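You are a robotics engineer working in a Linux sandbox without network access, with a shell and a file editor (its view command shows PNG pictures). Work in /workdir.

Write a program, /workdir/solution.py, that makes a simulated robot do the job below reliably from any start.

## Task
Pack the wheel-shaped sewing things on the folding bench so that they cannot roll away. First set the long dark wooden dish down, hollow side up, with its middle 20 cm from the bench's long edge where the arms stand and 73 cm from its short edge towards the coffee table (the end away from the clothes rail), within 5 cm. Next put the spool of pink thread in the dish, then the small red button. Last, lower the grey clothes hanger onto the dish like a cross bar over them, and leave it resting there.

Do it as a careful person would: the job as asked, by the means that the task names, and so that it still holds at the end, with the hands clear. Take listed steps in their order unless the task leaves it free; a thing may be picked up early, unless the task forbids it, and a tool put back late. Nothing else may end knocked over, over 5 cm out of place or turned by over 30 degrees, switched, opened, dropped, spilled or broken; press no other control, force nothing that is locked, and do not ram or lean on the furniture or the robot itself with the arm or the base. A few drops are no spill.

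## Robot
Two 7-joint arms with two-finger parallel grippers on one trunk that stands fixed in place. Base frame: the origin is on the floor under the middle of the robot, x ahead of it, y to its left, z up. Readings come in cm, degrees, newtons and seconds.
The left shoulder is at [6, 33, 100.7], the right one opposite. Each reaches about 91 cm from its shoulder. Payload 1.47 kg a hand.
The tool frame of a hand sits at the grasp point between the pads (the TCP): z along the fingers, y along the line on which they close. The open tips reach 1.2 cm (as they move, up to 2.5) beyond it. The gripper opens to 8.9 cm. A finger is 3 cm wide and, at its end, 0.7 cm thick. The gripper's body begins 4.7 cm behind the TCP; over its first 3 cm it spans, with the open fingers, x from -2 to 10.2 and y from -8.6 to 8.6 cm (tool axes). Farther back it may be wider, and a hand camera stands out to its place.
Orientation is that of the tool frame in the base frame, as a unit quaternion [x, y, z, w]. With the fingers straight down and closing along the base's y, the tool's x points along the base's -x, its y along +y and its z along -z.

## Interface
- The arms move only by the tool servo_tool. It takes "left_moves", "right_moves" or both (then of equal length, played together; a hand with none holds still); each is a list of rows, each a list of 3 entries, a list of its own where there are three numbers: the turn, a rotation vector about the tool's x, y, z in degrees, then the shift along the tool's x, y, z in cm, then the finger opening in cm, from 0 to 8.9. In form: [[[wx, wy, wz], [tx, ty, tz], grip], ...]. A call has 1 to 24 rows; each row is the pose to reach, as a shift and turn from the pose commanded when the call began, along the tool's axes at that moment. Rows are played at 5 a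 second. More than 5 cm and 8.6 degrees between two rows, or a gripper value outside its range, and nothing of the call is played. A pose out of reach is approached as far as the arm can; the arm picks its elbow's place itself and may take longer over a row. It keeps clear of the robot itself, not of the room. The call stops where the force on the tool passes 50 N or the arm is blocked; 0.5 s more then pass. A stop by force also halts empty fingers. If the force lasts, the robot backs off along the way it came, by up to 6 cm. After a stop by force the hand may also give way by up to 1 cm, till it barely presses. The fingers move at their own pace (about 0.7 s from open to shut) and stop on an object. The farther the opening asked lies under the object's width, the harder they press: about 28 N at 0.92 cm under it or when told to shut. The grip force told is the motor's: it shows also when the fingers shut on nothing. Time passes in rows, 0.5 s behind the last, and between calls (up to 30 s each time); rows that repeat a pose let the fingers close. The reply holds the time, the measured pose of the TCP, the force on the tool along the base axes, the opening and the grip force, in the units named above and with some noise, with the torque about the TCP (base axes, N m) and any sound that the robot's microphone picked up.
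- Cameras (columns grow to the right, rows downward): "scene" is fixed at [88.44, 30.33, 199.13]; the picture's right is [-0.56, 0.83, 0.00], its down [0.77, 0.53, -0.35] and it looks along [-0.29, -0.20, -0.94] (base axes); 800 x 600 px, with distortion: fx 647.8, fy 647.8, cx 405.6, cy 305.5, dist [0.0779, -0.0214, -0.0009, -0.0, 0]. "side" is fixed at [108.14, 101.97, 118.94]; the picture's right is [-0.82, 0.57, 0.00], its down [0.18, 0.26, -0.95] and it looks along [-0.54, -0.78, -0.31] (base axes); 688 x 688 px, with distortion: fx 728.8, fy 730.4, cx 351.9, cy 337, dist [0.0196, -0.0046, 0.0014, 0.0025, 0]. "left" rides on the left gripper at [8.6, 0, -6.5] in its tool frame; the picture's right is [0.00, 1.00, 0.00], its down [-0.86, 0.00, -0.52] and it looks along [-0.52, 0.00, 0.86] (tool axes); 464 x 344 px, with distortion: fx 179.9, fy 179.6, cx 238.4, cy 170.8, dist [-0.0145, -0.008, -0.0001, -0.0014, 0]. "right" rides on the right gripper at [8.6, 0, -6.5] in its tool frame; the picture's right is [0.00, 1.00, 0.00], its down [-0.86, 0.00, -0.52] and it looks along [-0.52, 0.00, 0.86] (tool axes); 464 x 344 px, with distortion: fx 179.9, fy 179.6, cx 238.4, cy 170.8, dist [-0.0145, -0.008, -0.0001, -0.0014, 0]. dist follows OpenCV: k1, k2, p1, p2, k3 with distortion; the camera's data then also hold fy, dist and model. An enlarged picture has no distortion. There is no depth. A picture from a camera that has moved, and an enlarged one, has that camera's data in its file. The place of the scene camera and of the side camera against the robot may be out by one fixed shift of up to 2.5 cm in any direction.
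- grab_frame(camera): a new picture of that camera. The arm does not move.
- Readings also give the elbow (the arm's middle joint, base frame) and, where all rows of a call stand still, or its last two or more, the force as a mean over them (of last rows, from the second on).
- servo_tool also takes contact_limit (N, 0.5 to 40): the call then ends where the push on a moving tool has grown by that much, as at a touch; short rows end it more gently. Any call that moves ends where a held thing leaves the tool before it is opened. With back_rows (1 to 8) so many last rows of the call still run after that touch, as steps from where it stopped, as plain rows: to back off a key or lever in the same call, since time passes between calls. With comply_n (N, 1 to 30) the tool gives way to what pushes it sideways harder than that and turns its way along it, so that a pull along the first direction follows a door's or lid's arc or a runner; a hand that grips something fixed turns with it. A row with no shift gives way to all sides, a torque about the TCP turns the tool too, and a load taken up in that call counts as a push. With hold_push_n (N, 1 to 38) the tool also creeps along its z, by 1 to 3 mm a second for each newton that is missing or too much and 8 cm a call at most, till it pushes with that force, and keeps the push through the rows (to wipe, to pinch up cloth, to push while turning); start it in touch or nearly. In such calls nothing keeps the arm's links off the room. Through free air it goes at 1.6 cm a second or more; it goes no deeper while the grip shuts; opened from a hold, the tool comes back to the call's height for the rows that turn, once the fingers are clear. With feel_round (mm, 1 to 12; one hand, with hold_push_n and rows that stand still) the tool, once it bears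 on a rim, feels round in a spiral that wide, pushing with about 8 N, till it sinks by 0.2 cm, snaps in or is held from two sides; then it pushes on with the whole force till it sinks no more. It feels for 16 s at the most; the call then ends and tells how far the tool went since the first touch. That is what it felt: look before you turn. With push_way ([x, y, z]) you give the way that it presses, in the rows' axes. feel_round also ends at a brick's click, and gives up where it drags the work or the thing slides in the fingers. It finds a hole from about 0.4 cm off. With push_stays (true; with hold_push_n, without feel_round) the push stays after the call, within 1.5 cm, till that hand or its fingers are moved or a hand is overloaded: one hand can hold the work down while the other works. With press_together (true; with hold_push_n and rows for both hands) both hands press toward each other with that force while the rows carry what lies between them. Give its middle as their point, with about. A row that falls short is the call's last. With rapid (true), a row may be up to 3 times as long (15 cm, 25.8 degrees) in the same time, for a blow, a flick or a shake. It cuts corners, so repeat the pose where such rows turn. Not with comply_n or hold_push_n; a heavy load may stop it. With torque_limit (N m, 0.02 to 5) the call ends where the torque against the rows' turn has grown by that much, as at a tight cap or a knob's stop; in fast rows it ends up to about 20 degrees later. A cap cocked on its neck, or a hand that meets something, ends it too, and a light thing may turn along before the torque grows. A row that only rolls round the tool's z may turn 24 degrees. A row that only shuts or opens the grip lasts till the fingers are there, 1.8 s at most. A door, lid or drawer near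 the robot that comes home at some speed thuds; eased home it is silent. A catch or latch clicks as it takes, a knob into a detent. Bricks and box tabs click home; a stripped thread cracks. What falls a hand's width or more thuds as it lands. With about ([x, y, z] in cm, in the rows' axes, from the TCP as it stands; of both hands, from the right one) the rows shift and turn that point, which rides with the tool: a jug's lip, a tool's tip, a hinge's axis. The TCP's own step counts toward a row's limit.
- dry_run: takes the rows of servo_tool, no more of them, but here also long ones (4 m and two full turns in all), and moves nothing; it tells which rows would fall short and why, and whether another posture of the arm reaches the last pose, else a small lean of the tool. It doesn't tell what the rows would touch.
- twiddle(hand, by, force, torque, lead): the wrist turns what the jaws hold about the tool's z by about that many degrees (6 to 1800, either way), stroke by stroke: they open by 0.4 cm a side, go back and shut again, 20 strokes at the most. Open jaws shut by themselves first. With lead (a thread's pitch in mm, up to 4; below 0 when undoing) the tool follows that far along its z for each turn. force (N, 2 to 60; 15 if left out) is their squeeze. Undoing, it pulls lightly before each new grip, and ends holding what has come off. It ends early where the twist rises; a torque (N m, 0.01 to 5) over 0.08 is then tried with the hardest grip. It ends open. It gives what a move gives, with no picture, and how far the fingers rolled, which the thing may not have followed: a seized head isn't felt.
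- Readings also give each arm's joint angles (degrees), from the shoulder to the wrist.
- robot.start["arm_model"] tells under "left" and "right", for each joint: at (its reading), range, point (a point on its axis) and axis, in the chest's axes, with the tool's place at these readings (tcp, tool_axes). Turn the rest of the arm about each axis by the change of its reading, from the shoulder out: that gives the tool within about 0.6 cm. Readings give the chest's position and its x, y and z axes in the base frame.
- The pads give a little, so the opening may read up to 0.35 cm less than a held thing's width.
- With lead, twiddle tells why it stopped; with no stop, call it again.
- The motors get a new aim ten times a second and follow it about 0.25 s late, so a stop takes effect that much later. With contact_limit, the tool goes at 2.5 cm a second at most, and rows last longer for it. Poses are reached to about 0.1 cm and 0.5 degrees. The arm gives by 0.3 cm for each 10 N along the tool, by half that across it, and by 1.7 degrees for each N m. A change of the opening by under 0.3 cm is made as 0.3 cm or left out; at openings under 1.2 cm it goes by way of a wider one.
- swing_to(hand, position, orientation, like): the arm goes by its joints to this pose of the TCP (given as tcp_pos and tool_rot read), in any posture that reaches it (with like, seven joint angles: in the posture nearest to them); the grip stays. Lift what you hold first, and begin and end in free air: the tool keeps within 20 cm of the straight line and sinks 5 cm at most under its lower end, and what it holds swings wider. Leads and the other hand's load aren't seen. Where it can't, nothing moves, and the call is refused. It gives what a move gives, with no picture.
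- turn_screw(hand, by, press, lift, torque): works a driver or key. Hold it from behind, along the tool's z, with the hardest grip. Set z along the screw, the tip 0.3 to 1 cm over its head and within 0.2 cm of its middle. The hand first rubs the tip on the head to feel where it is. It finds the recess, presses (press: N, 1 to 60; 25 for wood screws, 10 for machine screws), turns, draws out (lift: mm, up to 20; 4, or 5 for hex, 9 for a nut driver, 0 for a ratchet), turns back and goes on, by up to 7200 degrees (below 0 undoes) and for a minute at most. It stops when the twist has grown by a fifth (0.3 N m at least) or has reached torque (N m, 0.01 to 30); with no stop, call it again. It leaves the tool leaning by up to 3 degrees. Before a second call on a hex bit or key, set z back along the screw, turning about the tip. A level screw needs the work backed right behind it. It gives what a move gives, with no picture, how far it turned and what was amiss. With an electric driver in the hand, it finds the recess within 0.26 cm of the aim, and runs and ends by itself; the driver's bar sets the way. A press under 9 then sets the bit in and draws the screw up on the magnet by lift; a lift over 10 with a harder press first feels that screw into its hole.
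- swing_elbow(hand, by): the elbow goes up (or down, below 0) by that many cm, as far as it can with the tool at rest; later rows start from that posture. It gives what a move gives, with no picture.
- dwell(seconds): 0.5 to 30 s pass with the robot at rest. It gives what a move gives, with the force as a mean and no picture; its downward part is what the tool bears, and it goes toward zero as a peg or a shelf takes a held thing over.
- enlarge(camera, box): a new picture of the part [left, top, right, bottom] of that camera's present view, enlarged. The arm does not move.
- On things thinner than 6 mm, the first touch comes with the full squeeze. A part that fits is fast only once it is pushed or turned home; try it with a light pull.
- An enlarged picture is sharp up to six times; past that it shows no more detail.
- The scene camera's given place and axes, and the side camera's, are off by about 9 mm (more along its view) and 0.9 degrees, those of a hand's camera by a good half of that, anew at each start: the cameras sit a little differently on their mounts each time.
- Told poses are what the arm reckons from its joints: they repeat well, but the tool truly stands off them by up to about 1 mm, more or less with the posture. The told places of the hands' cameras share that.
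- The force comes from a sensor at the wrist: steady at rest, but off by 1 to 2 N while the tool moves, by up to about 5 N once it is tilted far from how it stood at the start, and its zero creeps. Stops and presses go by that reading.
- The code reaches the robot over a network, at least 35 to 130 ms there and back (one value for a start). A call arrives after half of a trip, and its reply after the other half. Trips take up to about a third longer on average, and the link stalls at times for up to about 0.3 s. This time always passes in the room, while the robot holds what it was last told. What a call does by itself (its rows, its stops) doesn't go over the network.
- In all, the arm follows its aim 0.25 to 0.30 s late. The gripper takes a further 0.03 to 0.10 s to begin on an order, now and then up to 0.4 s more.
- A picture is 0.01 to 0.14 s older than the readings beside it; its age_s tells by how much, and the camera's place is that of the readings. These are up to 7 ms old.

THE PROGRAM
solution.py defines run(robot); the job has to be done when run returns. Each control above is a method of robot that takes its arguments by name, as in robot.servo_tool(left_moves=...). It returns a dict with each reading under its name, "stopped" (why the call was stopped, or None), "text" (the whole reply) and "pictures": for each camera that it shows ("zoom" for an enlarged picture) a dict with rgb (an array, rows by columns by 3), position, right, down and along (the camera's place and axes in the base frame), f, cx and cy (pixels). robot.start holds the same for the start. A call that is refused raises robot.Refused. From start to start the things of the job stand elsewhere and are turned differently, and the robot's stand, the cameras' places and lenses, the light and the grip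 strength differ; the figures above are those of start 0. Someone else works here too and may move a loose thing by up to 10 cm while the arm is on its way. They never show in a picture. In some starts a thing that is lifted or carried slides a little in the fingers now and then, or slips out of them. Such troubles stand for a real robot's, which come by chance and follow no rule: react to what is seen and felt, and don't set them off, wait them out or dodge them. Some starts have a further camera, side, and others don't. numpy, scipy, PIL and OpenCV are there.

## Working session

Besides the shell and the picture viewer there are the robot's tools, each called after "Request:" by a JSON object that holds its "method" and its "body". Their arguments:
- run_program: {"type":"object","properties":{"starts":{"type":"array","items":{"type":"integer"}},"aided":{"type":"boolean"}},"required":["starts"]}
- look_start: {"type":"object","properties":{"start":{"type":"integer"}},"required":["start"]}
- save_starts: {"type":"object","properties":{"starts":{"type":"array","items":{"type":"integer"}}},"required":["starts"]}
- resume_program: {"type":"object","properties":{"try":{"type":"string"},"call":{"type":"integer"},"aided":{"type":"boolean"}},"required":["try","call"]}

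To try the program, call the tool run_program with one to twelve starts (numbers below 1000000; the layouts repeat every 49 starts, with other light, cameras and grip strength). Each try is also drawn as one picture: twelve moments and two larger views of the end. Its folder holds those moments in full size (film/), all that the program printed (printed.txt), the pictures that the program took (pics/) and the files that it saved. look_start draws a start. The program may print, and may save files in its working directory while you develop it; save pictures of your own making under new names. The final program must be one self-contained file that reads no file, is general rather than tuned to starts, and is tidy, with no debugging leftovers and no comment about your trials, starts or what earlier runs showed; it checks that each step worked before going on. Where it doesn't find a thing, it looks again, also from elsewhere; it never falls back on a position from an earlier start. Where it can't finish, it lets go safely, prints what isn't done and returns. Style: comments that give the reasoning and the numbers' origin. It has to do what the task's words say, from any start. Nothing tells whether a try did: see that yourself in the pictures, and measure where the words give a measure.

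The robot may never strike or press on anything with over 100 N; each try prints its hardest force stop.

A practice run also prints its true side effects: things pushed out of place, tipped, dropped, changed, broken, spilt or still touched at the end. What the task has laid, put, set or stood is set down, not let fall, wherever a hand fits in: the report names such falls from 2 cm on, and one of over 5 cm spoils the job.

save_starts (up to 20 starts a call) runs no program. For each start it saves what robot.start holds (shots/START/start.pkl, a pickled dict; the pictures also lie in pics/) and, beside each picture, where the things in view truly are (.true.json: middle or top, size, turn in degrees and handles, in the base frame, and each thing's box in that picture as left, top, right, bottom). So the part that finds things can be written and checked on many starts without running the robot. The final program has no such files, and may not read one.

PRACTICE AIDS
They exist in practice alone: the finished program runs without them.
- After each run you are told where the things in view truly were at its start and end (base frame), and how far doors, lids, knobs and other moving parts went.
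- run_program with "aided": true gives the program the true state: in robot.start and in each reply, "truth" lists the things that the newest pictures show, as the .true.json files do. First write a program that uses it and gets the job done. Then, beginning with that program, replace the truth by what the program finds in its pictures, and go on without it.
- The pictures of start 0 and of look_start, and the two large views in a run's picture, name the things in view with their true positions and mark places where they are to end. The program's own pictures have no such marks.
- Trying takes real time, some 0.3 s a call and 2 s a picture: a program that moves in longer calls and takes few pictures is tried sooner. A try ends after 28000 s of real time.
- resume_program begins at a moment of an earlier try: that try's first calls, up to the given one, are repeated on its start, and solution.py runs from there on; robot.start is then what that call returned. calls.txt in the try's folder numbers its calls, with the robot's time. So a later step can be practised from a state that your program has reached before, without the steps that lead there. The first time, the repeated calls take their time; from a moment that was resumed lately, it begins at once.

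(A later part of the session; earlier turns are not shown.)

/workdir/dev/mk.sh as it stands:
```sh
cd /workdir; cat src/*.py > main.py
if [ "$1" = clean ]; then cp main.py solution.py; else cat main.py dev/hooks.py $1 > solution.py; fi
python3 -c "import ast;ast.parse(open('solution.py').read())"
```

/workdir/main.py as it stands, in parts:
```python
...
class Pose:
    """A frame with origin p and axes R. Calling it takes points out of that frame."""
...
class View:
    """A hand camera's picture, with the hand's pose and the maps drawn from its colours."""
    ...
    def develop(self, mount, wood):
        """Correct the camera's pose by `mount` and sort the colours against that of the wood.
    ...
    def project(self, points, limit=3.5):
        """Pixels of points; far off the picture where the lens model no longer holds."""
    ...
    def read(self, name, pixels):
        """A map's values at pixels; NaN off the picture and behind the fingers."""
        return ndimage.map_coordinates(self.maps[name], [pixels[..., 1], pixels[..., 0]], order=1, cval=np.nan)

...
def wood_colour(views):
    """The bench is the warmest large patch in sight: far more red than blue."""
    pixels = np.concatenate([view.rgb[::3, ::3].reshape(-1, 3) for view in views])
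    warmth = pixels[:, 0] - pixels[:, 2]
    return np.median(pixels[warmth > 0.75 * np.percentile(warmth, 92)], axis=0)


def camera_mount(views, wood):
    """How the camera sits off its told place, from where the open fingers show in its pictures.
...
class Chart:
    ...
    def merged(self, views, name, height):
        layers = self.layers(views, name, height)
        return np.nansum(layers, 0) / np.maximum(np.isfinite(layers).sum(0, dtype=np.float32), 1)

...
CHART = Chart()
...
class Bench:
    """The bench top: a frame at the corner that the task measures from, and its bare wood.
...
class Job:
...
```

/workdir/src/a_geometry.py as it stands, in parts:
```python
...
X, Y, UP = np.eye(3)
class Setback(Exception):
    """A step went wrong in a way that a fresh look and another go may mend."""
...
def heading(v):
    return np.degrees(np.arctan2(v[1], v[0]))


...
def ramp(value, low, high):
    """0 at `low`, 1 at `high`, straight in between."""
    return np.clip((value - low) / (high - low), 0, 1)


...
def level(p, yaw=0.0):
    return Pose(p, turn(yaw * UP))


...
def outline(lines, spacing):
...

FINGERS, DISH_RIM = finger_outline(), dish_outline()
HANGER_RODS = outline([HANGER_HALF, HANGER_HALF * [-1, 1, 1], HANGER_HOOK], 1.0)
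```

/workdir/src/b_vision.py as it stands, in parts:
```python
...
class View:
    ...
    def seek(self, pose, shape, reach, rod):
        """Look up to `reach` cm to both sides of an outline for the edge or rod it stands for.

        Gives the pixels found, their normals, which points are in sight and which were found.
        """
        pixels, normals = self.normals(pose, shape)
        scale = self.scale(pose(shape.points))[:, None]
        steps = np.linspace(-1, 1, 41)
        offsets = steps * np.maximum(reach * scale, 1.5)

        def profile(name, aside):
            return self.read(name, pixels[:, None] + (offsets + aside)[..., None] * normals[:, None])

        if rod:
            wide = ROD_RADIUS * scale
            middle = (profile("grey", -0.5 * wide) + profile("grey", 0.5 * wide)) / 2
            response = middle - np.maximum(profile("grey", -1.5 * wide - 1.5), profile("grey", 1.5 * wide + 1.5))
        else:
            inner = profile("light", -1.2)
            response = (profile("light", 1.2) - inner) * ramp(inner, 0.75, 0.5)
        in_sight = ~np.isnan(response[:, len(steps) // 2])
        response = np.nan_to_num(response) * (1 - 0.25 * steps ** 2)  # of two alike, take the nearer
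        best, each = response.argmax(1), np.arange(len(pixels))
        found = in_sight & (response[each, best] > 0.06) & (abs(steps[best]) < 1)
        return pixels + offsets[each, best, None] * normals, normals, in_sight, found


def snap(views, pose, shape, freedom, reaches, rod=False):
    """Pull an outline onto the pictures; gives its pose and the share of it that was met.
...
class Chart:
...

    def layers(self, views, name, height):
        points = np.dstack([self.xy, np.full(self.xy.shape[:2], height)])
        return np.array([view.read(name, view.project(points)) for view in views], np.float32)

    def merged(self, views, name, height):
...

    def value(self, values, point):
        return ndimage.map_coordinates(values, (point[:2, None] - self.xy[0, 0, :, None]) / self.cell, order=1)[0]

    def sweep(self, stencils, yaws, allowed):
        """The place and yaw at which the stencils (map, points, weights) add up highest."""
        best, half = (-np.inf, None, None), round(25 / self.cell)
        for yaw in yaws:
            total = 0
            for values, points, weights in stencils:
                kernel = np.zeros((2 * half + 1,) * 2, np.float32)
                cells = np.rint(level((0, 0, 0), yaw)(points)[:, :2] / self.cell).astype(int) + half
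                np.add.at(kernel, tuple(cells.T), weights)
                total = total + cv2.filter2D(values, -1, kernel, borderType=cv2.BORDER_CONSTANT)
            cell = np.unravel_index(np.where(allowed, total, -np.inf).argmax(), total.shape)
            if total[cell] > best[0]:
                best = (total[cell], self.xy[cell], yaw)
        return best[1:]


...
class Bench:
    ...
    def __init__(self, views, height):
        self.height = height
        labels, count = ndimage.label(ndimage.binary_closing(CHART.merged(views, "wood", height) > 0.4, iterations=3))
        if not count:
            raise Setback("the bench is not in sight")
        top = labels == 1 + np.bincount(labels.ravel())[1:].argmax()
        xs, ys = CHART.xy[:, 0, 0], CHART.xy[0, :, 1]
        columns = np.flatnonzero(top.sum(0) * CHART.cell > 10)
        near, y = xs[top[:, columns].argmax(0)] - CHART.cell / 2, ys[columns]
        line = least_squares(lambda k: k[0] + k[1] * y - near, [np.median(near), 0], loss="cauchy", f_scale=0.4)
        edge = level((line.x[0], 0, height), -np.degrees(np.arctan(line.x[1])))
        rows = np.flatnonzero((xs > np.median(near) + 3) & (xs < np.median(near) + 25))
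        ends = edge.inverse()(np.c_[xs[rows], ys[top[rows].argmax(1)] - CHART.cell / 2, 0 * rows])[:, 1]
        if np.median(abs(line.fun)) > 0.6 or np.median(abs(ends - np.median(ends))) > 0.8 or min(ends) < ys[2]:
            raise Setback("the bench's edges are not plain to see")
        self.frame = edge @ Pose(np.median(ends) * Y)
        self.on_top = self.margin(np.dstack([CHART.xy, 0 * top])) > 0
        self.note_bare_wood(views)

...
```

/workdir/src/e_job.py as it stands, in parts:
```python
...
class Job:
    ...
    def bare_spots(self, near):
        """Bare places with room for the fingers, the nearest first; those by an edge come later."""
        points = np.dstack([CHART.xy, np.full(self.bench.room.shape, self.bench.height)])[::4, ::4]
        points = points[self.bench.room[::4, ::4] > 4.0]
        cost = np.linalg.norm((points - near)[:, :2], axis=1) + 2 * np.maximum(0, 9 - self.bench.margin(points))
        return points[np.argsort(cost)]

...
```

Request:
{"method": "run_program", "body": {"starts": [0], "aided": true}}

```text
start 0: the program ran to its end; ended at 31 s after 13 calls; force stops 0; side effects: none; picture: runs/008_start0/film.png
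truly, at the start (base frame, cm): wooden dish middle [65.6, 50.9, 80.6], turned -90.0 degrees; front of the bench top [65.0, 0.0, 76.0], turned -90.0 degrees; thread spool middle [69.3, 10.6, 78.1], turned 26.0 degrees; button middle [63.0, 8.0, 76.2], turned 135.0 degrees; clothes hanger middle [59.2, -40.0, 76.4], turned -90.0 degrees
truly, at the end (base frame, cm): wooden dish middle [65.6, 50.9, 80.6], turned -90.0 degrees; front of the bench top [65.0, 0.0, 76.0], turned -90.0 degrees; thread spool middle [69.3, 10.6, 78.1], turned 26.0 degrees; button middle [63.0, 8.0, 76.2], turned 135.0 degrees; clothes hanger middle [59.2, -40.0, 76.4], turned -90.0 degrees
[touch and pictures disagree on the bench's height] => Not done: touch and pictures disagree on the bench's height
```

```bash
cd /workdir && cat runs/008_start0/log.txt
```

```text
   #1 t3.8 swing left [54.38, 38.11, 110.8] yaw 0 tilt 22 F[0.0, -0.1, -0.1] w8.88 q[-12, -15, 4, 117, 5, 56, -10] 
   #2 t7.2 swing right [54.34, -38.1, 110.7] yaw 0 tilt 22 F[0.6, 0.3, 1.0] w8.88 q[-8, -15, 1, 118, 3, 56, -8] 
   #3 pic left
   #4 pic right
   #5 t9.9 swing right [54.42, -0.06, 110.7] yaw -0 tilt 22 F[0.1, 0.0, 0.5] w8.88 q[70, 8, -34, 92, -9, 64, 40] 
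   #6 pic right
   #7 t12.3 swing right [54.32, -38.08, 110.65] yaw -0 tilt 22 F[-0.2, 0.2, 0.4] w8.88 q[-10, -15, 2, 118, 4, 56, -9] 
    snap 90 met 0.96 shift [0.08, 0.35]
    snap 90 met 0.96 shift [0.11, 0.8]
    snap 102 met 1.00 shift [0.55, 0.91]
    snap 108 met 0.98 shift [0.24, 0.13]
FOUND (1.5s)
  dish [65.52, 50.66, 76.0] yaw 90.9 | err [-0.08, -0.24] z 80.6 yaw -90.0 tilt 0
  spool [69.49, 10.54, 78.15] yaw 0.0 sc 2.21 | err [0.19, -0.06] z 78.1 yaw 26.0 tilt 0
  button [63.16, 7.81, 76.2] yaw 0.0 sc 1.15 | err [0.16, -0.19] z 76.2 yaw 135.0 tilt 0
  hanger [59.62, -40.21, 76.35] yaw 90.1 tilt 0.0 flat True | err [0.42, -0.21] z 76.4 yaw -90.0 tilt 90
   #8 t17.3 swing left [41.99, -9.07, 96.02] yaw -49 tilt 0 F[0.2, -0.3, 0.1] w8.88 q[60, 17, -11, 97, 3, 66, -2] 
   #9 t19.5 servo left [41.99, -9.01, 83.41] yaw -50 tilt 0 F[0.1, -0.3, 0.2] w2.96 q[58, 25, -9, 107, 5, 48, -4] 
   #10 t24.9 servo left [41.99, -9.01, 76.18] yaw -49 tilt 0 F[-0.2, -0.2, 0.2] w2.96 q[58, 33, -9, 108, 8, 39, -6] 
   #11 t26.7 servo left [42.05, -9.0, 74.46] yaw -49 tilt 0 F[0.0, -0.2, 0.1] w2.96 q[58, 35, -9, 108, 8, 37, -5] 
   #12 t28.9 servo left [42.06, -8.91, 80.45] yaw -49 tilt 0 F[0.0, -0.1, -0.1] w2.96 q[58, 28, -10, 108, 6, 44, -4] 
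   #13 t31.3 servo left [42.03, -8.93, 96.02] yaw -49 tilt 0 F[0.0, -0.2, -0.1] w2.96 q[58, 16, -10, 98, 3, 66, -2] 
Not done: touch and pictures disagree on the bench's height
```

```bash
cd /workdir && cat > dev/off.py <<'E'
import sys,pickle,glob
sys.path.insert(0,'/workdir')
from main import *
import main
def load(run):
    d=glob.glob(f'/workdir/runs/{int(run):03d}_*')[0]
    start,log=pickle.load(open(d+'/views.pkl','rb'))
    views=[]
    for e in log:
        pic=dict(e['pic']); pic['rgb']=cv2.imdecode(e['jpg'],1)
        v=View(pic,Pose(e['p'],Rotation.from_quat(e['q']).as_matrix()),e['w']); v.side=e['side']; v.n=e['n']; v.truth=e['truth']; views.append(v)
    class R: pass
    r=R(); r.start=start
    job=Job(r)
    return job,views
def setup(job,views):
    for hand in job.hands:
        own=[v for v in views[:3] if v.side==hand.side]+[hand.first_view]
        hand.wood=wood_colour(own); hand.mount=camera_mount(own,hand.wood)
        for v in [v for v in views if v.side==hand.side]+[hand.first_view]: v.develop(hand.mount,hand.wood)
def save(name,imgs,cols=3):
    imgs=[np.nan_to_num(i*1.0,nan=100) for i in imgs]
    imgs=[np.dstack([i]*3) if i.ndim==2 else i for i in imgs]
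    h=max(i.shape[0] for i in imgs); w=max(i.shape[1] for i in imgs)
    rows=(len(imgs)+cols-1)//cols
    out=np.zeros((rows*h,cols*w,3),np.uint8)
    for k,i in enumerate(imgs): out[k//cols*h:k//cols*h+i.shape[0],k%cols*w:k%cols*w+i.shape[1]]=np.clip(i,0,255)
    cv2.imwrite('/workdir/pics/'+name,out[...,::-1])
E
python3 - <<'E'
import sys; sys.path.insert(0,'/workdir/dev')
from off import *
job,views=load(8); setup(job,views)
b=Bench(views,76); print(b.frame.p)
m=CHART.merged(views,'wood',76)
save('o.png',[v.rgb for v in views]+[v.maps['wood']*255 for v in views]+[m[::-1,::-1]*255, b.room[::-1,::-1]*20])
E
```

```text
[ 31.26957161 -93.74785508  76.        ]
```

View /workdir/pics/o.png

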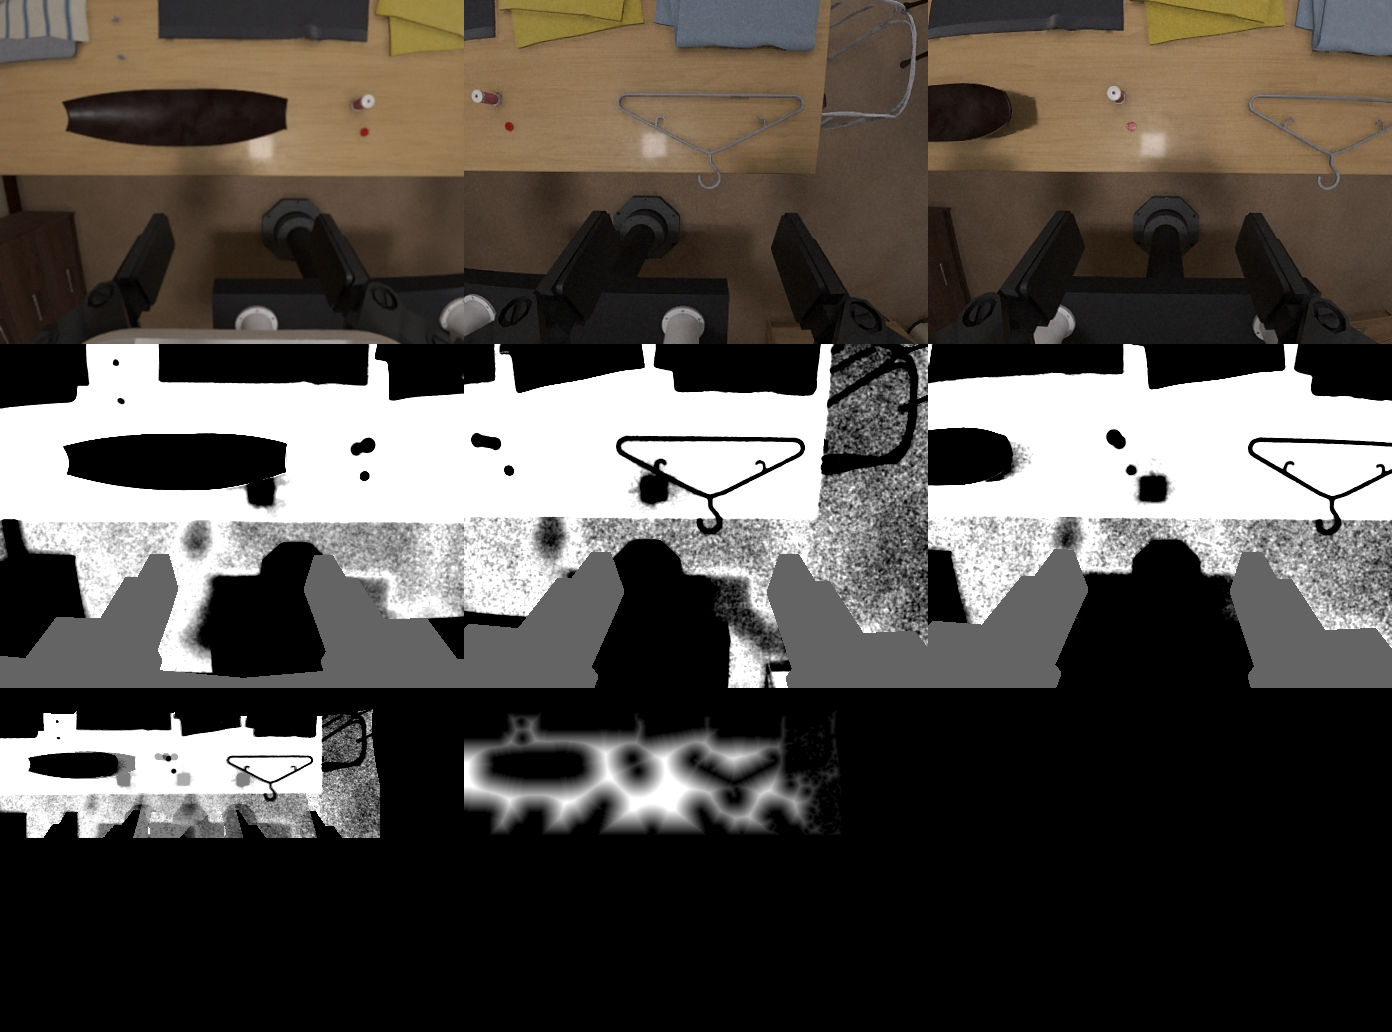

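```bash
cd /workdir && python3 - <<'E'
import sys; sys.path.insert(0,'/workdir/dev')
from off import *
import json
ims=[]
for s in range(36):
    st=pickle.load(open(f'shots/{s}/start.pkl','rb'))
    tr=json.load(open(f'shots/{s}/pics/000_left.true.json'))['things']
    class R: pass
    r=R(); r.start=st; job=Job(r)
    out=[]
    fb=[t for t in json.load(open(f'shots/{s}/pics/000_scene.true.json'))['things'] if 'front' in t['name']]
    if not fb: fb=[t for t in tr if 'front' in t['name']]
    X0,Y0=fb[0]['top'][:2]
    for h in job.hands:
        v=h.first_view; w=wood_colour([v]); v.develop(Pose(),w)
        ys=np.arange(-60,70,2.)
        a=v.read('light',v.project(np.c_[0*ys+X0-13+3,ys,0*ys+76])); b=v.read('light',v.project(np.c_[0*ys+X0-13-3,ys,0*ys+76]))
        out+= [np.round(np.nanpercentile(a,[10,50]),2),np.round(np.nanpercentile(b,[50,90]),2)] if np.isfinite(a).any() and np.isfinite(b).any() else [None]
    print(s,out)
    if s%3==0: ims.append(cv2.resize(job.right.first_view.rgb,None,fx=.7,fy=.7))
save('o.png',ims,4)
E
```

```text
0 [array([0.99, 1.06]), array([0.31, 0.37]), array([0.9 , 1.03]), array([0.32, 0.5 ])]
1 [array([0.51, 0.93]), array([0.46, 0.67]), array([0.35, 1.  ]), array([0.45, 0.97])]
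2 [array([0.35, 0.91]), array([0.36, 0.44]), array([0.19, 0.93]), array([0.37, 0.69])]
3 [array([0.99, 1.04]), array([0.4 , 0.59]), array([0.91, 0.95]), array([0.39, 0.71])]
4 [array([0.88, 1.02]), array([0.37, 0.49]), array([0.79, 0.98]), array([0.37, 0.48])]
5 [array([0.92, 0.99]), array([0.31, 0.41]), array([0.92, 1.  ]), array([0.32, 0.62])]
6 [array([0.87, 1.04]), array([0.37, 0.39]), array([0.91, 1.01]), array([0.35, 0.64])]
7 [array([0.95, 1.02]), array([0.41, 0.46]), array([0.92, 1.  ]), array([0.41, 0.58])]
8 [array([0.87, 0.99]), array([0.42, 0.52]), array([0.87, 0.97]), array([0.44, 0.71])]
9 [array([0.99, 1.06]), array([0.34, 0.49]), array([0.95, 1.  ]), array([0.37, 0.62])]
10 [array([0.95, 1.03]), array([0.36, 0.46]), array([0.91, 1.  ]), array([0.44, 0.55])]
11 [array([0.81, 0.94]), array([0.4, 0.6]), array([0.7 , 0.98]), array([0.41, 0.62])]
12 [array([0.39, 1.01]), array([0.41, 0.48]), array([0.55, 0.96]), array([0.43, 0.6 ])]
13 [array([0.99, 1.06]), array([0.4 , 0.58]), array([0.88, 1.02]), array([0.42, 0.56])]
14 [array([0.97, 1.05]), array([0.39, 0.52]), array([0.93, 0.97]), array([0.38, 0.66])]
15 [array([0.97, 1.03]), array([0.29, 0.35]), array([0.88, 0.96]), array([0.3 , 0.44])]
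16 [array([0.93, 1.01]), array([0.4 , 0.54]), array([0.92, 0.98]), array([0.39, 0.75])]
17 [array([0.89, 1.07]), array([0.25, 0.33]), array([0.87, 0.99]), array([0.31, 0.62])]
18 [array([0.37, 1.  ]), array([0.32, 0.4 ]), array([0.39, 0.97]), array([0.32, 0.6 ])]
19 [array([0.97, 1.02]), array([0.32, 0.43]), array([0.95, 1.  ]), array([0.32, 0.66])]
20 [array([0.97, 1.03]), array([0.4 , 0.52]), array([0.94, 1.  ]), array([0.42, 0.58])]
21 [array([0.96, 1.01]), array([0.41, 0.52]), array([0.93, 1.01]), array([0.42, 0.53])]
22 [array([0.9 , 0.98]), array([0.41, 0.52]), array([0.86, 0.94]), array([0.4 , 0.72])]
23 [array([0.98, 1.03]), array([0.31, 0.39]), array([0.92, 1.02]), array([0.34, 0.49])]
24 [array([0.49, 1.  ]), array([0.43, 0.56]), array([0.45, 0.97]), array([0.4 , 0.48])]
25 [array([0.83, 1.01]), array([0.4, 0.6]), array([0.88, 0.99]), array([0.41, 0.81])]
26 [array([0.21, 0.94]), array([0.4 , 0.53]), array([0.35, 0.94]), array([0.39, 0.63])]
27 [array([0.98, 1.04]), array([0.33, 0.44]), array([0.94, 1.02]), array([0.38, 0.5 ])]
28 [array([0.77, 1.  ]), array([0.41, 0.57]), array([0.72, 0.97]), array([0.51, 0.83])]
29 [array([0.24, 1.03]), array([0.41, 0.45]), array([0.23, 0.99]), array([0.4 , 0.55])]
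30 [array([0.99, 1.04]), array([0.36, 0.44]), array([0.94, 1.02]), array([0.36, 0.49])]
31 [array([0.89, 1.01]), array([0.4 , 0.53]), array([0.92, 1.01]), array([0.4 , 0.63])]
32 [array([0.91, 1.04]), array([0.37, 0.52]), array([0.94, 1.02]), array([0.42, 0.62])]
33 [array([0.97, 1.02]), array([0.47, 0.55]), array([0.95, 1.02]), array([0.46, 0.54])]
34 [array([1.  , 1.05]), array([0.35, 0.45]), array([0.93, 1.01]), array([0.36, 0.53])]
35 [array([0.99, 1.06]), array([0.37, 0.51]), array([0.93, 1.  ]), array([0.36, 0.59])]
```

View /workdir/pics/o.png

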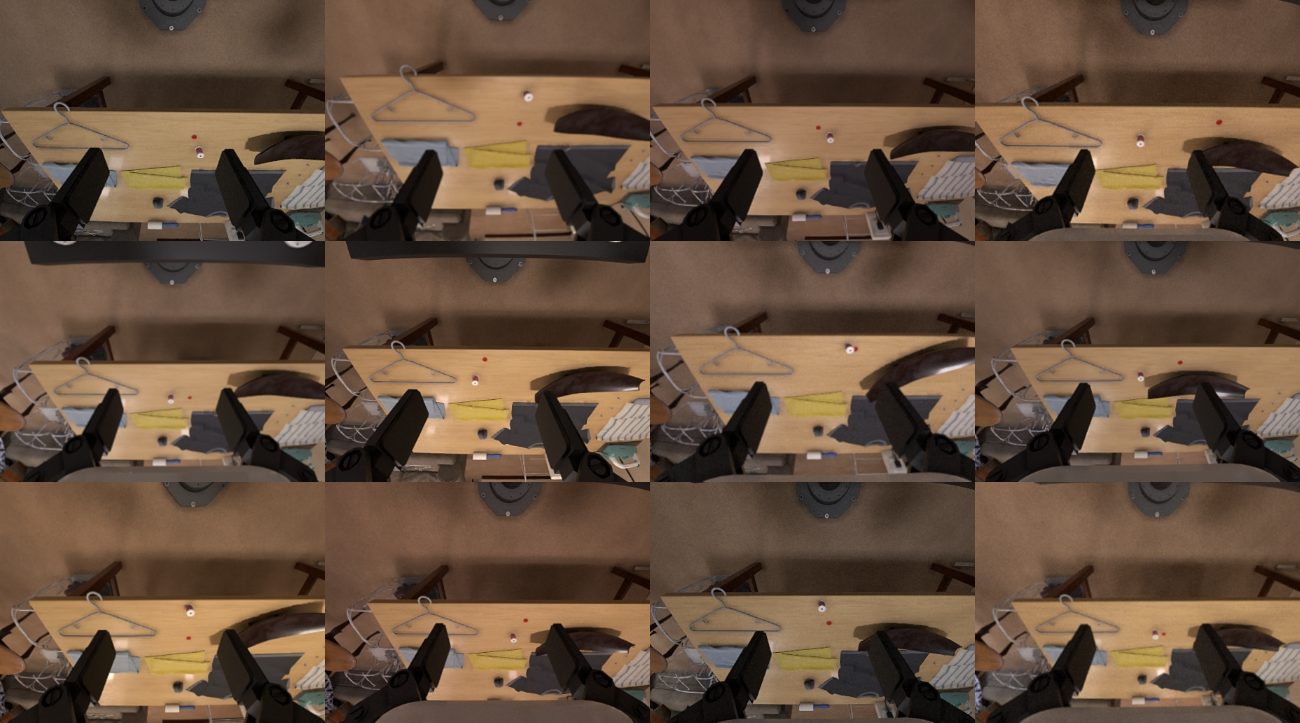

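```bash
cd /workdir && python3 - <<'E'
import re
s=open('src/b_vision.py').read()
a=s.index('    def value(self'); b=s.index('    def sweep(self')
s=s[:a]+s[b:]
s=s.replace('''    def sweep(self, stencils, yaws, allowed):''','''    def sweep(self, stencils, yaws, allowed=True):''')
s=s.replace('''        best, half = (-np.inf, None, None), round(25 / self.cell)
''','''        best = (-np.inf, None, None)
        half = int(max(np.linalg.norm(points, axis=1).max() for _, points, _ in stencils) / self.cell) + 1
''')
a=s.index('        self.height = height\n'); b=s.index('        self.on_top =')
s=s[:a]+'''        # The carpet has the wood's hue and up to 0.7 of its brightness, so the step counts, not the level.
        lit = ramp(CHART.merged(views, "light", height), 0.5, 0.9) * CHART.merged(views, "wood", height)
        inward = np.cross(UP, BENCH_CORNER.tangents)
        points = np.concatenate([BENCH_CORNER.points + step * inward for step in (0.5, 1.5, -0.5, -1.5)])
        xy, yaw = CHART.sweep([(lit, points, np.repeat([1.0, -1.0], len(points) // 2))], range(-10, 11))
        self.frame, met = snap(views, level(np.r_[xy, height], yaw), BENCH_CORNER, (1, 1, 0, 0, 0, 1), (1.5, 1.0))
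        self.height = height
        if met < 0.6:
            raise Setback("the bench's edges are not plain to see")
'''+s[b:]
s=s.replace("np.dstack([CHART.xy, 0 * top])","CHART.points(height)")
s=s.replace('''    def layers(self, views, name, height):
        points = np.dstack([self.xy, np.full(self.xy.shape[:2], height)])
        return np.array([view.read(name, view.project(points)) for view in views], np.float32)
''','''    def points(self, height):
        return np.dstack([self.xy, np.full(self.xy.shape[:2], height)])

    def layers(self, views, name, height):
        return np.array([view.read(name, view.project(self.points(height))) for view in views], np.float32)
''')
s=s.replace("ramp(inner, 0.75, 0.5)","ramp(inner, 0.85, 0.6)")
open('src/b_vision.py','w').write(s)
s=open('src/a_geometry.py').read()
s=s.replace('''FINGERS, DISH_RIM =''','''# The bench's two edges as far as they are bare of laundry, from the corner where they meet.
BENCH_CORNER = outline([[(0, 140, 0), (0, 0, 0), (24, 0, 0)]], 1.0)

FINGERS, DISH_RIM =''')
open('src/a_geometry.py','w').write(s)
s=open('src/e_job.py').read()
s=s.replace('''        points = np.dstack([CHART.xy, np.full(self.bench.room.shape, self.bench.height)])[::4, ::4]
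        points = points[self.bench.room[::4, ::4] > 4.0]
''','''        points = CHART.points(self.bench.height)[::4, ::4][self.bench.room[::4, ::4] > 4.0]
''')
open('src/e_job.py','w').write(s)
E
sh dev/mk.sh; python3 - <<'E'
import sys; sys.path.insert(0,'/workdir/dev')
from off import *
import time
job,views=load(8); setup(job,views)
t=time.time();b=Bench(views,76); print(b.frame.p,heading(b.frame.R[:,0]),time.time()-t)
E
```

```text
[ 52.5611658  -66.00483931  76.        ] 0.18587143378070503 0.29935741424560547
```

Request:
{"method": "run_program", "body": {"starts": [0], "aided": true}}

```text
start 0: the program ran to its end; ended at 335 s after 220 calls; force stops 0; side effects: none; picture: runs/009_start0/film.png
truly, at the start (base frame, cm): wooden dish middle [65.6, 50.9, 80.6], turned -90.0 degrees; front of the bench top [65.0, 0.0, 76.0], turned -90.0 degrees; thread spool middle [69.3, 10.6, 78.1], turned 26.0 degrees; button middle [63.0, 8.0, 76.2], turned 135.0 degrees; clothes hanger middle [59.2, -40.0, 76.4], turned -90.0 degrees
truly, at the end (base frame, cm): wooden dish middle [73.0, 6.5, 80.6], turned -83.0 degrees; front of the bench top [65.0, 0.0, 76.0], turned -90.0 degrees; thread spool middle [62.1, 15.0, 78.1], turned 26.0 degrees; button middle [62.0, 0.9, 76.2], turned 150.0 degrees; clothes hanger middle [59.2, -40.0, 76.4], turned -90.0 degrees; washcloth middle [91.4, -8.9, 76.6], its own corners [[80.3, 3.6, 76.3], [84.8, -25.6, 76.3], [84.8, -20.8, 76.9], [89.2, 7.8, 76.3]], 59% lying open
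s b d S [the spool is no longer where it was] S [the spool is no longer where it was] S [the spool is no longer where it was] S [the spool is no longer where it was] S [the spool is no longer where it was] S [the spool is no longer where it was] S [the spool is no longer where it was] S [the spool is no longer where it was] S [the spool is no longer where it was] S [the spool is no longer where it was] S [the spool is no longer where it was] S [the spool is no longer where it was] S [the spool is no longer where it was] S [the spool is no longer where it was] S [the spool is no longer where it was] S [the spool is no longer where it was] S [the spool is no longer where it was] => Done.
```

```bash
cd /workdir && head -150 runs/009_start0/log.txt | cut -c1-220
```

```text
   #1 t3.8 swing left [54.38, 38.11, 110.8] yaw 0 tilt 22 F[0.0, -0.1, -0.1] w8.88 q[-12, -15, 4, 117, 5, 56, -10] 
   #2 t7.2 swing right [54.34, -38.1, 110.7] yaw 0 tilt 22 F[0.6, 0.3, 1.0] w8.88 q[-8, -15, 1, 118, 3, 56, -8] 
   #3 pic left
   #4 pic right
   #5 t9.7 swing right [54.39, -0.06, 110.72] yaw 0 tilt 22 F[-0.4, 0.6, 0.5] w8.88 q[70, 8, -34, 92, -9, 64, 40] 
   #6 pic right
   #7 t12.2 swing right [54.36, -38.08, 110.67] yaw -0 tilt 22 F[-0.3, -0.1, 0.2] w8.88 q[-10, -15, 2, 117, 4, 56, -9] 
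    snap 90 met 0.96 shift [0.08, 0.35]
    snap 90 met 0.96 shift [0.11, 0.8]
    snap 164 met 0.98 shift [0.06, 0.18]
    snap 102 met 1.00 shift [0.54, 0.9]
    snap 108 met 0.98 shift [0.24, 0.14]
FOUND (1.4s)
  dish [65.52, 50.65, 76.0] yaw 90.9 | err [-0.08, -0.25] z 80.6 yaw -90.0 tilt 0
  spool [69.48, 10.54, 78.15] yaw 0.0 sc 2.21 | err [0.18, -0.06] z 78.1 yaw 26.0 tilt 0
  button [63.16, 7.81, 76.2] yaw 0.0 sc 1.15 | err [0.16, -0.19] z 76.2 yaw 135.0 tilt 0
  hanger [59.62, -40.21, 76.35] yaw 90.1 tilt 0.0 flat True | err [0.42, -0.21] z 76.4 yaw -90.0 tilt 90
   #8 t16.8 swing left [58.68, -6.75, 96.01] yaw -37 tilt 0 F[-0.2, -0.4, 0.1] w8.88 q[36, 41, 1, 59, -1, 79, 0] 
   #9 t19.0 servo left [62.08, -8.81, 83.39] yaw -37 tilt 0 F[0.0, -0.3, 0.1] w2.96 q[36, 58, 1, 52, -1, 71, 0] 
   #10 t23.3 servo left [62.08, -8.88, 78.51] yaw -37 tilt 0 F[-0.1, -0.1, 0.9] w2.96 q[36, 61, 2, 54, -1, 65, 0] stopped in row 19 (left hand): the force on the tool changed by as much as was asked; the 
   #11 t25.5 servo left [62.07, -8.91, 84.49] yaw -37 tilt 0 F[-0.1, -0.1, 0.0] w2.96 q[36, 57, 2, 50, -1, 72, 0] 
   #12 t27.7 servo left [58.81, -6.55, 95.98] yaw -37 tilt 0 F[0.0, -0.1, 0.1] w2.96 q[36, 42, 2, 59, -1, 80, 1] 
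TOUCH 76.09 stereo 76.0
    snap 164 met 0.98 shift [0.09, 0.18]
BENCH (3.0s) [52.57, -65.95, 76.09] 0.18 goal [72.34, 7.12, 76.09] [([0.54, -0.03, -0.19], [0.18, 0.0, -0.3]), ([-0.63, 0.38, 0.83], [0.41, 0.0, -0.68])]
   #13 t29.4 servo left [58.81, -6.55, 95.97] yaw -37 tilt 0 F[0.0, -0.3, 0.0] w8.88 q[36, 42, 2, 59, -1, 80, 1] 
   #14 t31.3 swing left [54.36, 38.2, 110.78] yaw -0 tilt 22 F[0.0, -0.2, 0.0] w8.88 q[-10, -16, 2, 118, 4, 56, -9] 
   #15 pic left
   #16 pic right
   #17 t33.9 swing right [54.35, -0.1, 110.72] yaw -0 tilt 22 F[-0.1, 0.3, 0.3] w8.88 q[70, 8, -34, 92, -10, 64, 40] 
   #18 pic right
   #19 t36.3 swing right [54.3, -38.07, 110.64] yaw -0 tilt 22 F[-0.2, 0.3, 0.6] w8.88 q[-10, -16, 2, 118, 4, 56, -9] 
    snap 102 met 0.99 shift [0.53, 0.88]
    snap 108 met 0.99 shift [0.24, 0.12]
FOUND (1.5s)
  dish [65.52, 50.61, 76.09] yaw 90.9 | err [-0.08, -0.29] z 80.6 yaw -90.0 tilt 0
  spool [69.48, 10.52, 78.24] yaw 0.0 sc 2.20 | err [0.18, -0.08] z 78.1 yaw 26.0 tilt 0
  button [63.12, 7.7, 76.29] yaw 0.0 sc 1.13 | err [0.12, -0.3] z 76.2 yaw 135.0 tilt 0
  hanger [59.62, -40.21, 76.44] yaw 90.1 tilt 0.0 flat True | err [0.42, -0.21] z 76.4 yaw -90.0 tilt 90
PLAN (0.1s) spool left cost 0 from [69.48, 10.52, 79.32] yaw -15 tilt 0 to [62.0, 15.0, 79.32] yaw -15 tilt 0 on False
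   #20 t40.6 swing left [68.52, 10.88, 96.08] yaw -15 tilt 0 F[-0.2, -0.5, 0.1] w8.88 q[19, 43, 0, 57, 0, 81, 4] 
   #21 pic left
  CHECK spool [69.24, 10.61, 78.24] yaw 0.0 sc 0.68 | err [-0.06, 0.01] z 78.1 yaw 26.0 tilt 0 moved 0.26
   #22 t43.4 servo left [68.34, 10.98, 96.1] yaw -15 tilt 0 F[-0.1, -0.2, 0.1] w4.56 q[19, 42, 0, 58, 0, 80, 5] 
   #23 t45.8 servo left [69.21, 10.55, 85.26] yaw -15 tilt 0 F[0.0, -0.1, 0.2] w4.56 q[19, 47, 0, 67, 0, 66, 5] 
   #24 pic left
  CHECK spool [69.28, 10.62, 78.24] yaw 0.0 sc 0.73 | err [-0.02, 0.02] z 78.1 yaw 26.0 tilt 0 moved 0.04
   #25 t47.3 servo left [69.28, 10.62, 85.41] yaw -15 tilt 0 F[-0.1, -0.1, 0.0] w4.56 q[19, 47, 0, 67, 0, 66, 5] 
   #26 t52.1 servo left [69.3, 10.65, 79.26] yaw -15 tilt 0 F[0.1, 0.1, 0.0] w4.56 q[19, 51, 0, 70, 0, 59, 4] 
   #27 t53.5 servo left [69.28, 10.65, 79.27] yaw -15 tilt 0 F[0.0, -0.3, 0.5] w2.73 q[19, 51, 0, 70, 0, 59, 4] 
   #28 t55.2 servo left [69.29, 10.6, 80.31] yaw -15 tilt 0 F[-0.2, 0.0, -0.3] w2.73 q[19, 51, 0, 69, 0, 60, 4] held [0.04, 0.09, 1.11] tilt 0 
   #29 t57.4 servo left [61.98, 15.04, 80.3] yaw -15 tilt 0 F[-0.2, -0.2, -0.1] w2.73 q[18, 34, 0, 99, 0, 48, 3] held [0.03, 0.03, 1.1] tilt 0 
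   #30 t58.8 servo left [62.0, 15.01, 80.28] yaw -15 tilt 0 F[-0.2, -0.3, -0.2] w2.73 q[18, 34, 0, 99, 0, 48, 3] held [0.0, 0.01, 1.18] tilt 0 
   #31 t60.9 servo left [62.05, 15.02, 79.27] yaw -16 tilt 0 F[0.0, -0.2, 0.2] w2.73 q[17, 35, 1, 98, 0, 47, 2] held [0.06, -0.0, 1.07] tilt 0 stopped in row 8 (left hand): the force on the tool changed by as much as was
   #32 t62.1 servo left [62.05, 15.03, 79.27] yaw -16 tilt 0 F[-0.3, -0.1, 0.0] w4.6 q[17, 35, 1, 98, 0, 47, 2] 
   #33 t64.4 servo left [61.95, 15.05, 85.25] yaw -16 tilt 0 F[-0.2, -0.1, -0.2] w4.6 q[17, 29, 1, 96, 0, 54, 2] 
   #34 t66.4 servo left [61.96, 15.01, 96.12] yaw -16 tilt 0 F[-0.1, -0.1, -0.1] w4.6 q[17, 23, 1, 87, 0, 70, 2] 
   #35 t67.8 servo left [61.97, 15.01, 96.11] yaw -16 tilt 0 F[-0.1, 0.0, 0.0] w8.88 q[17, 24, 1, 87, 0, 70, 2] 
   #36 t69.3 swing left [54.3, 38.1, 110.76] yaw 0 tilt 22 F[-0.3, -0.1, 0.2] w8.88 q[-10, -15, 2, 117, 4, 56, -9] 
   #37 pic left
   #38 pic right
   #39 t72.0 swing right [54.33, -0.04, 110.75] yaw 0 tilt 22 F[-0.3, 0.2, 0.8] w8.88 q[69, 8, -33, 92, -9, 64, 40] 
   #40 pic right
   #41 t74.5 swing right [54.33, -38.06, 110.71] yaw 0 tilt 22 F[0.5, 0.6, 1.2] w8.88 q[-10, -16, 2, 118, 4, 56, -9] 
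    snap 102 met 0.99 shift [0.54, 0.86]
    snap 108 met 0.98 shift [0.28, 0.11]
FOUND (1.5s)
  dish [65.53, 50.63, 76.09] yaw 90.9 | err [-0.07, -0.27] z 80.6 yaw -90.0 tilt 0
  spool [62.2, 14.86, 78.24] yaw 0.0 sc 2.16 | err [0.1, -0.14] z 78.1 yaw 26.0 tilt 0
  button [63.1, 7.74, 76.29] yaw 0.0 sc 1.13 | err [0.1, -0.26] z 76.2 yaw 135.0 tilt 0
  hanger [59.59, -40.24, 76.44] yaw 90.1 tilt 0.0 flat True | err [0.39, -0.24] z 76.4 yaw -90.0 tilt 90
PLAN (0.2s) button left cost 2 from [63.1, 7.74, 78.54] yaw -45 tilt 0 to [62.0, 1.0, 78.54] yaw -30 tilt 0 on False
   #42 t78.7 swing left [63.11, 7.96, 96.07] yaw -45 tilt 0 F[-0.1, -0.2, 0.0] w8.88 q[23, 31, 1, 75, -1, 74, -21] 
   #43 pic left
  CHECK button [62.83, 8.02, 76.29] yaw 0.0 sc 0.63 | err [-0.17, 0.02] z 76.2 yaw 135.0 tilt 0 moved 0.39
   #44 t81.8 servo left [62.79, 7.77, 96.1] yaw -45 tilt 0 F[0.1, -0.1, 0.0] w3.67 q[23, 31, 1, 76, -1, 73, -21] 
   #45 t84.2 servo left [62.85, 8.1, 84.5] yaw -45 tilt 0 F[-0.1, -0.1, 0.1] w3.67 q[23, 36, 1, 87, -1, 57, -20] 
   #46 pic left
  CHECK button [62.98, 7.94, 76.29] yaw 0.0 sc 0.71 | err [-0.02, -0.06] z 76.2 yaw 135.0 tilt 0 moved 0.17
   #47 t85.7 servo left [62.98, 7.91, 84.56] yaw -45 tilt 0 F[-0.1, -0.1, 0.2] w3.67 q[23, 36, 2, 86, -1, 57, -20] 
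   #48 t91.0 servo left [62.95, 7.94, 78.47] yaw -45 tilt 0 F[-0.4, -0.3, 0.6] w3.67 q[22, 42, 2, 88, -1, 50, -21] stopped in row 23 (left hand): the force on the tool changed by as much as was asked; the 
   #49 t92.4 servo left [62.95, 7.94, 78.47] yaw -45 tilt 0 F[-0.2, -0.2, 0.3] w3.67 q[22, 42, 2, 88, -1, 50, -21] 
   #50 t93.8 servo left [62.97, 7.92, 78.54] yaw -45 tilt 0 F[0.3, 0.2, 1.9] w2.12 q[22, 42, 2, 88, -1, 50, -21] 
   #51 t95.2 servo left [62.95, 7.91, 79.31] yaw -45 tilt 0 F[-0.1, -0.4, 0.1] w2.12 q[22, 41, 2, 88, -1, 51, -21] held [-0.03, 0.03, 2.31] tilt 0 
   #52 t97.2 servo left [61.99, 1.05, 79.27] yaw -30 tilt 0 F[0.0, 0.1, -0.1] w2.12 q[30, 45, 0, 80, 0, 54, 0] held [-0.05, 0.09, 2.37] tilt 0 
   #53 t98.7 servo left [62.1, 0.96, 79.39] yaw -30 tilt 0 F[-0.1, -0.1, 0.0] w2.12 q[30, 46, 0, 80, 1, 55, 0] held [-0.05, 0.09, 2.39] tilt 0 
   #54 t100.7 servo left [62.0, 0.96, 78.54] yaw -30 tilt 0 F[-0.2, -0.1, 0.5] w2.12 q[30, 46, 0, 80, 0, 53, 0] held [0.03, 0.06, 2.34] tilt 0 stopped in row 7 (left hand): the force on the tool changed by as much as was
   #55 t101.9 servo left [62.0, 0.96, 78.53] yaw -30 tilt 0 F[-0.1, -0.3, 0.1] w3.15 q[30, 46, 0, 80, 0, 53, 0] 
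   #56 t104.1 servo left [61.98, 0.96, 84.55] yaw -30 tilt 0 F[-0.1, -0.3, 0.1] w3.15 q[30, 41, 0, 78, 0, 60, 0] 
   #57 t106.1 servo left [61.97, 1.01, 96.04] yaw -30 tilt 0 F[-0.1, -0.3, -0.2] w3.15 q[30, 37, 0, 67, 0, 76, 0] 
   #58 t107.7 servo left [61.97, 1.01, 96.03] yaw -30 tilt 0 F[-0.2, -0.3, 0.1] w8.88 q[30, 37, 0, 67, 0, 76, 0] 
   #59 t109.5 swing left [54.31, 38.22, 110.84] yaw 0 tilt 22 F[0.1, -0.1, 0.7] w8.88 q[-10, -16, 2, 117, 4, 56, -9] 
   #60 pic left
   #61 pic right
   #62 t112.2 swing right [54.3, -0.07, 110.66] yaw -0 tilt 22 F[0.1, 0.1, 0.7] w8.88 q[69, 8, -33, 92, -10, 64, 40] 
   #63 pic right
   #64 t114.6 swing right [54.39, -38.13, 110.67] yaw 0 tilt 22 F[0.0, -0.3, 0.8] w8.88 q[-9, -15, 2, 117, 4, 56, -10] 
    snap 102 met 1.00 shift [0.79, 0.86]
    snap 108 met 0.98 shift [0.24, 0.13]
FOUND (1.4s)
  dish [65.55, 50.57, 76.09] yaw 90.9 | err [-0.05, -0.33] z 80.6 yaw -90.0 tilt 0
  spool [62.23, 14.86, 78.24] yaw 0.0 sc 2.15 | err [0.13, -0.14] z 78.1 yaw 26.0 tilt 0
  button [62.14, 0.57, 76.29] yaw 0.0 sc 1.12 | err [0.14, -0.33] z 76.2 yaw 150.0 tilt 0
  hanger [59.61, -40.21, 76.44] yaw 90.1 tilt 0.0 flat True | err [0.41, -0.21] z 76.4 yaw -90.0 tilt 90
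PLAN (0.2s) dish left cost 19 from [59.95, 50.48, 79.89] yaw -89 tilt 60 to [66.74, 7.1, 79.89] yaw -90 tilt 60 on False
   #65 t117.4 swing left [59.42, 50.66, 99.55] yaw -0 tilt 25 F[0.5, -0.1, 0.2] w8.88 q[-13, 2, -7, 119, 15, 37, -31] 
   #66 pic left
    snap 102 met 0.94 shift [0.05, 0.22]
  CHECK dish [65.59, 50.54, 76.09] yaw 90.6 | err [-0.01, -0.36] z 80.6 yaw -90.0 tilt 0 moved 0.04
   #67 t119.9 swing left [55.6, 50.38, 96.08] yaw -89 tilt 60 F[-0.1, -0.3, 0.0] w8.88 q[-84, 11, 47, 146, -52, -35, -71] 
   #68 t121.7 servo left [55.69, 50.45, 96.09] yaw -90 tilt 60 F[-0.2, -0.3, 0.0] w2.69 q[-84, 10, 46, 145, -53, -35, -71] 
   #69 t124.3 servo left [55.64, 50.38, 82.37] yaw -89 tilt 60 F[-0.1, -0.3, 0.0] w2.69 q[-64, 38, 31, 146, -27, -50, -109] 
   #70 pic left
    snap 102 met 0.77 shift [1.46, 3.01]
  CHECK dish [64.83, 51.8, 76.09] yaw 87.6 | err [-0.77, 0.9] z 80.6 yaw -90.0 tilt 0 moved 1.72
   #71 t125.8 servo left [54.96, 52.22, 82.42] yaw -92 tilt 60 F[-0.2, -0.3, 0.0] w2.69 q[-70, 39, 31, 144, -37, -46, -106] 
   #72 pic left
    snap 102 met 0.84 shift [0.1, 0.21]
  CHECK dish [64.72, 51.82, 76.09] yaw 87.4 | err [-0.88, 0.92] z 80.6 yaw -90.0 tilt 0 moved 0.11
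   #73 t127.3 servo left [54.81, 52.29, 82.4] yaw -93 tilt 60 F[0.0, -0.2, 0.0] w2.69 q[-71, 39, 31, 143, -40, -46, -105] 
   #74 t131.4 servo left [59.13, 52.05, 79.85] yaw -93 tilt 60 F[-0.2, -0.3, 0.2] w2.69 q[-63, 46, 29, 135, -33, -45, -108] 
   #75 t132.8 servo left [59.28, 52.02, 80.2] yaw -93 tilt 61 F[1.3, -0.9, 3.7] w0.84 q[-63, 46, 29, 135, -34, -46, -109] 
   #76 t135.5 servo left [59.17, 52.13, 83.34] yaw -92 tilt 73 F[-0.2, -0.3, -2.9] w0.71 q[-66, 52, 31, 135, -39, -58, -110] held [0.65, -2.98, 6.05] tilt 3 
   #77 t140.9 servo left [66.23, 10.0, 83.37] yaw -90 tilt 73 F[-0.1, -0.3, -2.9] w0.71 q[-3, 69, 49, 109, 26, -80, -137] held [0.58, -2.91, 6.09] tilt 3 
   #78 t142.2 servo left [66.72, 7.04, 83.43] yaw -90 tilt 73 F[0.0, -0.3, -3.0] w0.71 q[2, 70, 49, 103, 28, -79, -138] held [0.61, -2.97, 6.08] tilt 3 
   #79 t144.8 servo left [66.77, 7.11, 83.41] yaw -89 tilt 60 F[0.2, -0.3, -3.1] w0.71 q[-1, 65, 55, 101, 45, -70, -149] held [0.68, -2.92, 6.08] tilt 13 
   #80 t147.8 servo left [66.67, 6.99, 80.45] yaw -90 tilt 62 F[-3.1, -1.9, 6.6] w0.76 q[1, 70, 53, 100, 40, -72, -146] held [0.5, -3.43, 5.57] tilt 3 
   #81 t150.4 servo left [66.69, 6.97, 80.55] yaw -90 tilt 62 F[0.0, -0.4, 0.0] w2.69 q[1, 69, 52, 100, 40, -71, -147] 
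   #82 t152.4 servo left [62.39, 7.05, 82.47] yaw -90 tilt 60 F[0.2, -0.5, 0.0] w2.69 q[-2, 65, 56, 111, 43, -76, -144] 
   #83 t154.6 servo left [62.46, 7.12, 96.09] yaw -90 tilt 60 F[0.0, -0.3, 0.2] w2.69 q[-6, 46, 65, 110, 63, -69, -155] 
   #84 t156.0 servo left [62.42, 7.04, 96.04] yaw -90 tilt 60 F[0.0, -0.4, 0.1] w8.88 q[-6, 46, 65, 110, 63, -69, -155] 
   #85 t159.8 swing left [54.31, 38.12, 110.74] yaw -0 tilt 22 F[0.2, -0.2, -0.1] w8.88 q[-10, -16, 3, 118, 4, 56, -10] 
   #86 pic left
   #87 pic right
   #88 t162.4 swing right [54.32, -0.05, 110.7] yaw -0 tilt 22 F[0.2, -0.2, 0.7] w8.88 q[70, 8, -34, 92, -10, 64, 40] 
   #89 pic right
   #90 t164.9 swing right [54.35, -38.07, 110.64] yaw -0 tilt 22 F[-0.1, -0.2, 0.5] w8.88 q[-9, -15, 2, 117, 4, 56, -9] 
    snap 102 met 0.89 shift [0.86, 1.9]
    snap 108 met 0.98 shift [0.25, 0.18]
FOUND (1.5s)
  dish [73.17, 6.16, 76.09] yaw 97.9 | err [0.17, -0.34] z 80.6 yaw -83.0 tilt 0
  spool [62.25, 14.9, 78.24] yaw 0.0 sc 2.15 | err [0.15, -0.1] z 78.1 yaw 26.0 tilt 0
  button [62.08, 0.67, 76.29] yaw 0.0 sc 1.14 | err [0.08, -0.23] z 76.2 yaw 150.0 tilt 0
  hanger [59.6, -40.21, 76.44] yaw 90.2 tilt 0.0 flat True | err [0.4, -0.21] z 76.4 yaw -90.0 tilt 90
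PLAN (0.1s) spool left cost 7 from [61.83, 14.9, 79.54] yaw 0 tilt 10 to [72.78, 6.32, 81.69] yaw -22 tilt 10 on True
   #91 t167.8 swing left [61.83, 14.84, 96.03] yaw -0 tilt 10 F[-0.1, 0.0, -0.3] w8.88 q[4, 16, 17, 100, -10, 55, 25] 
   #92 pic left
Looking again: the spool is no longer where it was.
   #93 t169.4 swing left [54.33, 38.16, 110.83] yaw 0 tilt 22 F[0.4, -0.2, 0.1] w8.88 q[-7, -15, 0, 117, 4, 56, -8] 
   #94 pic left
```

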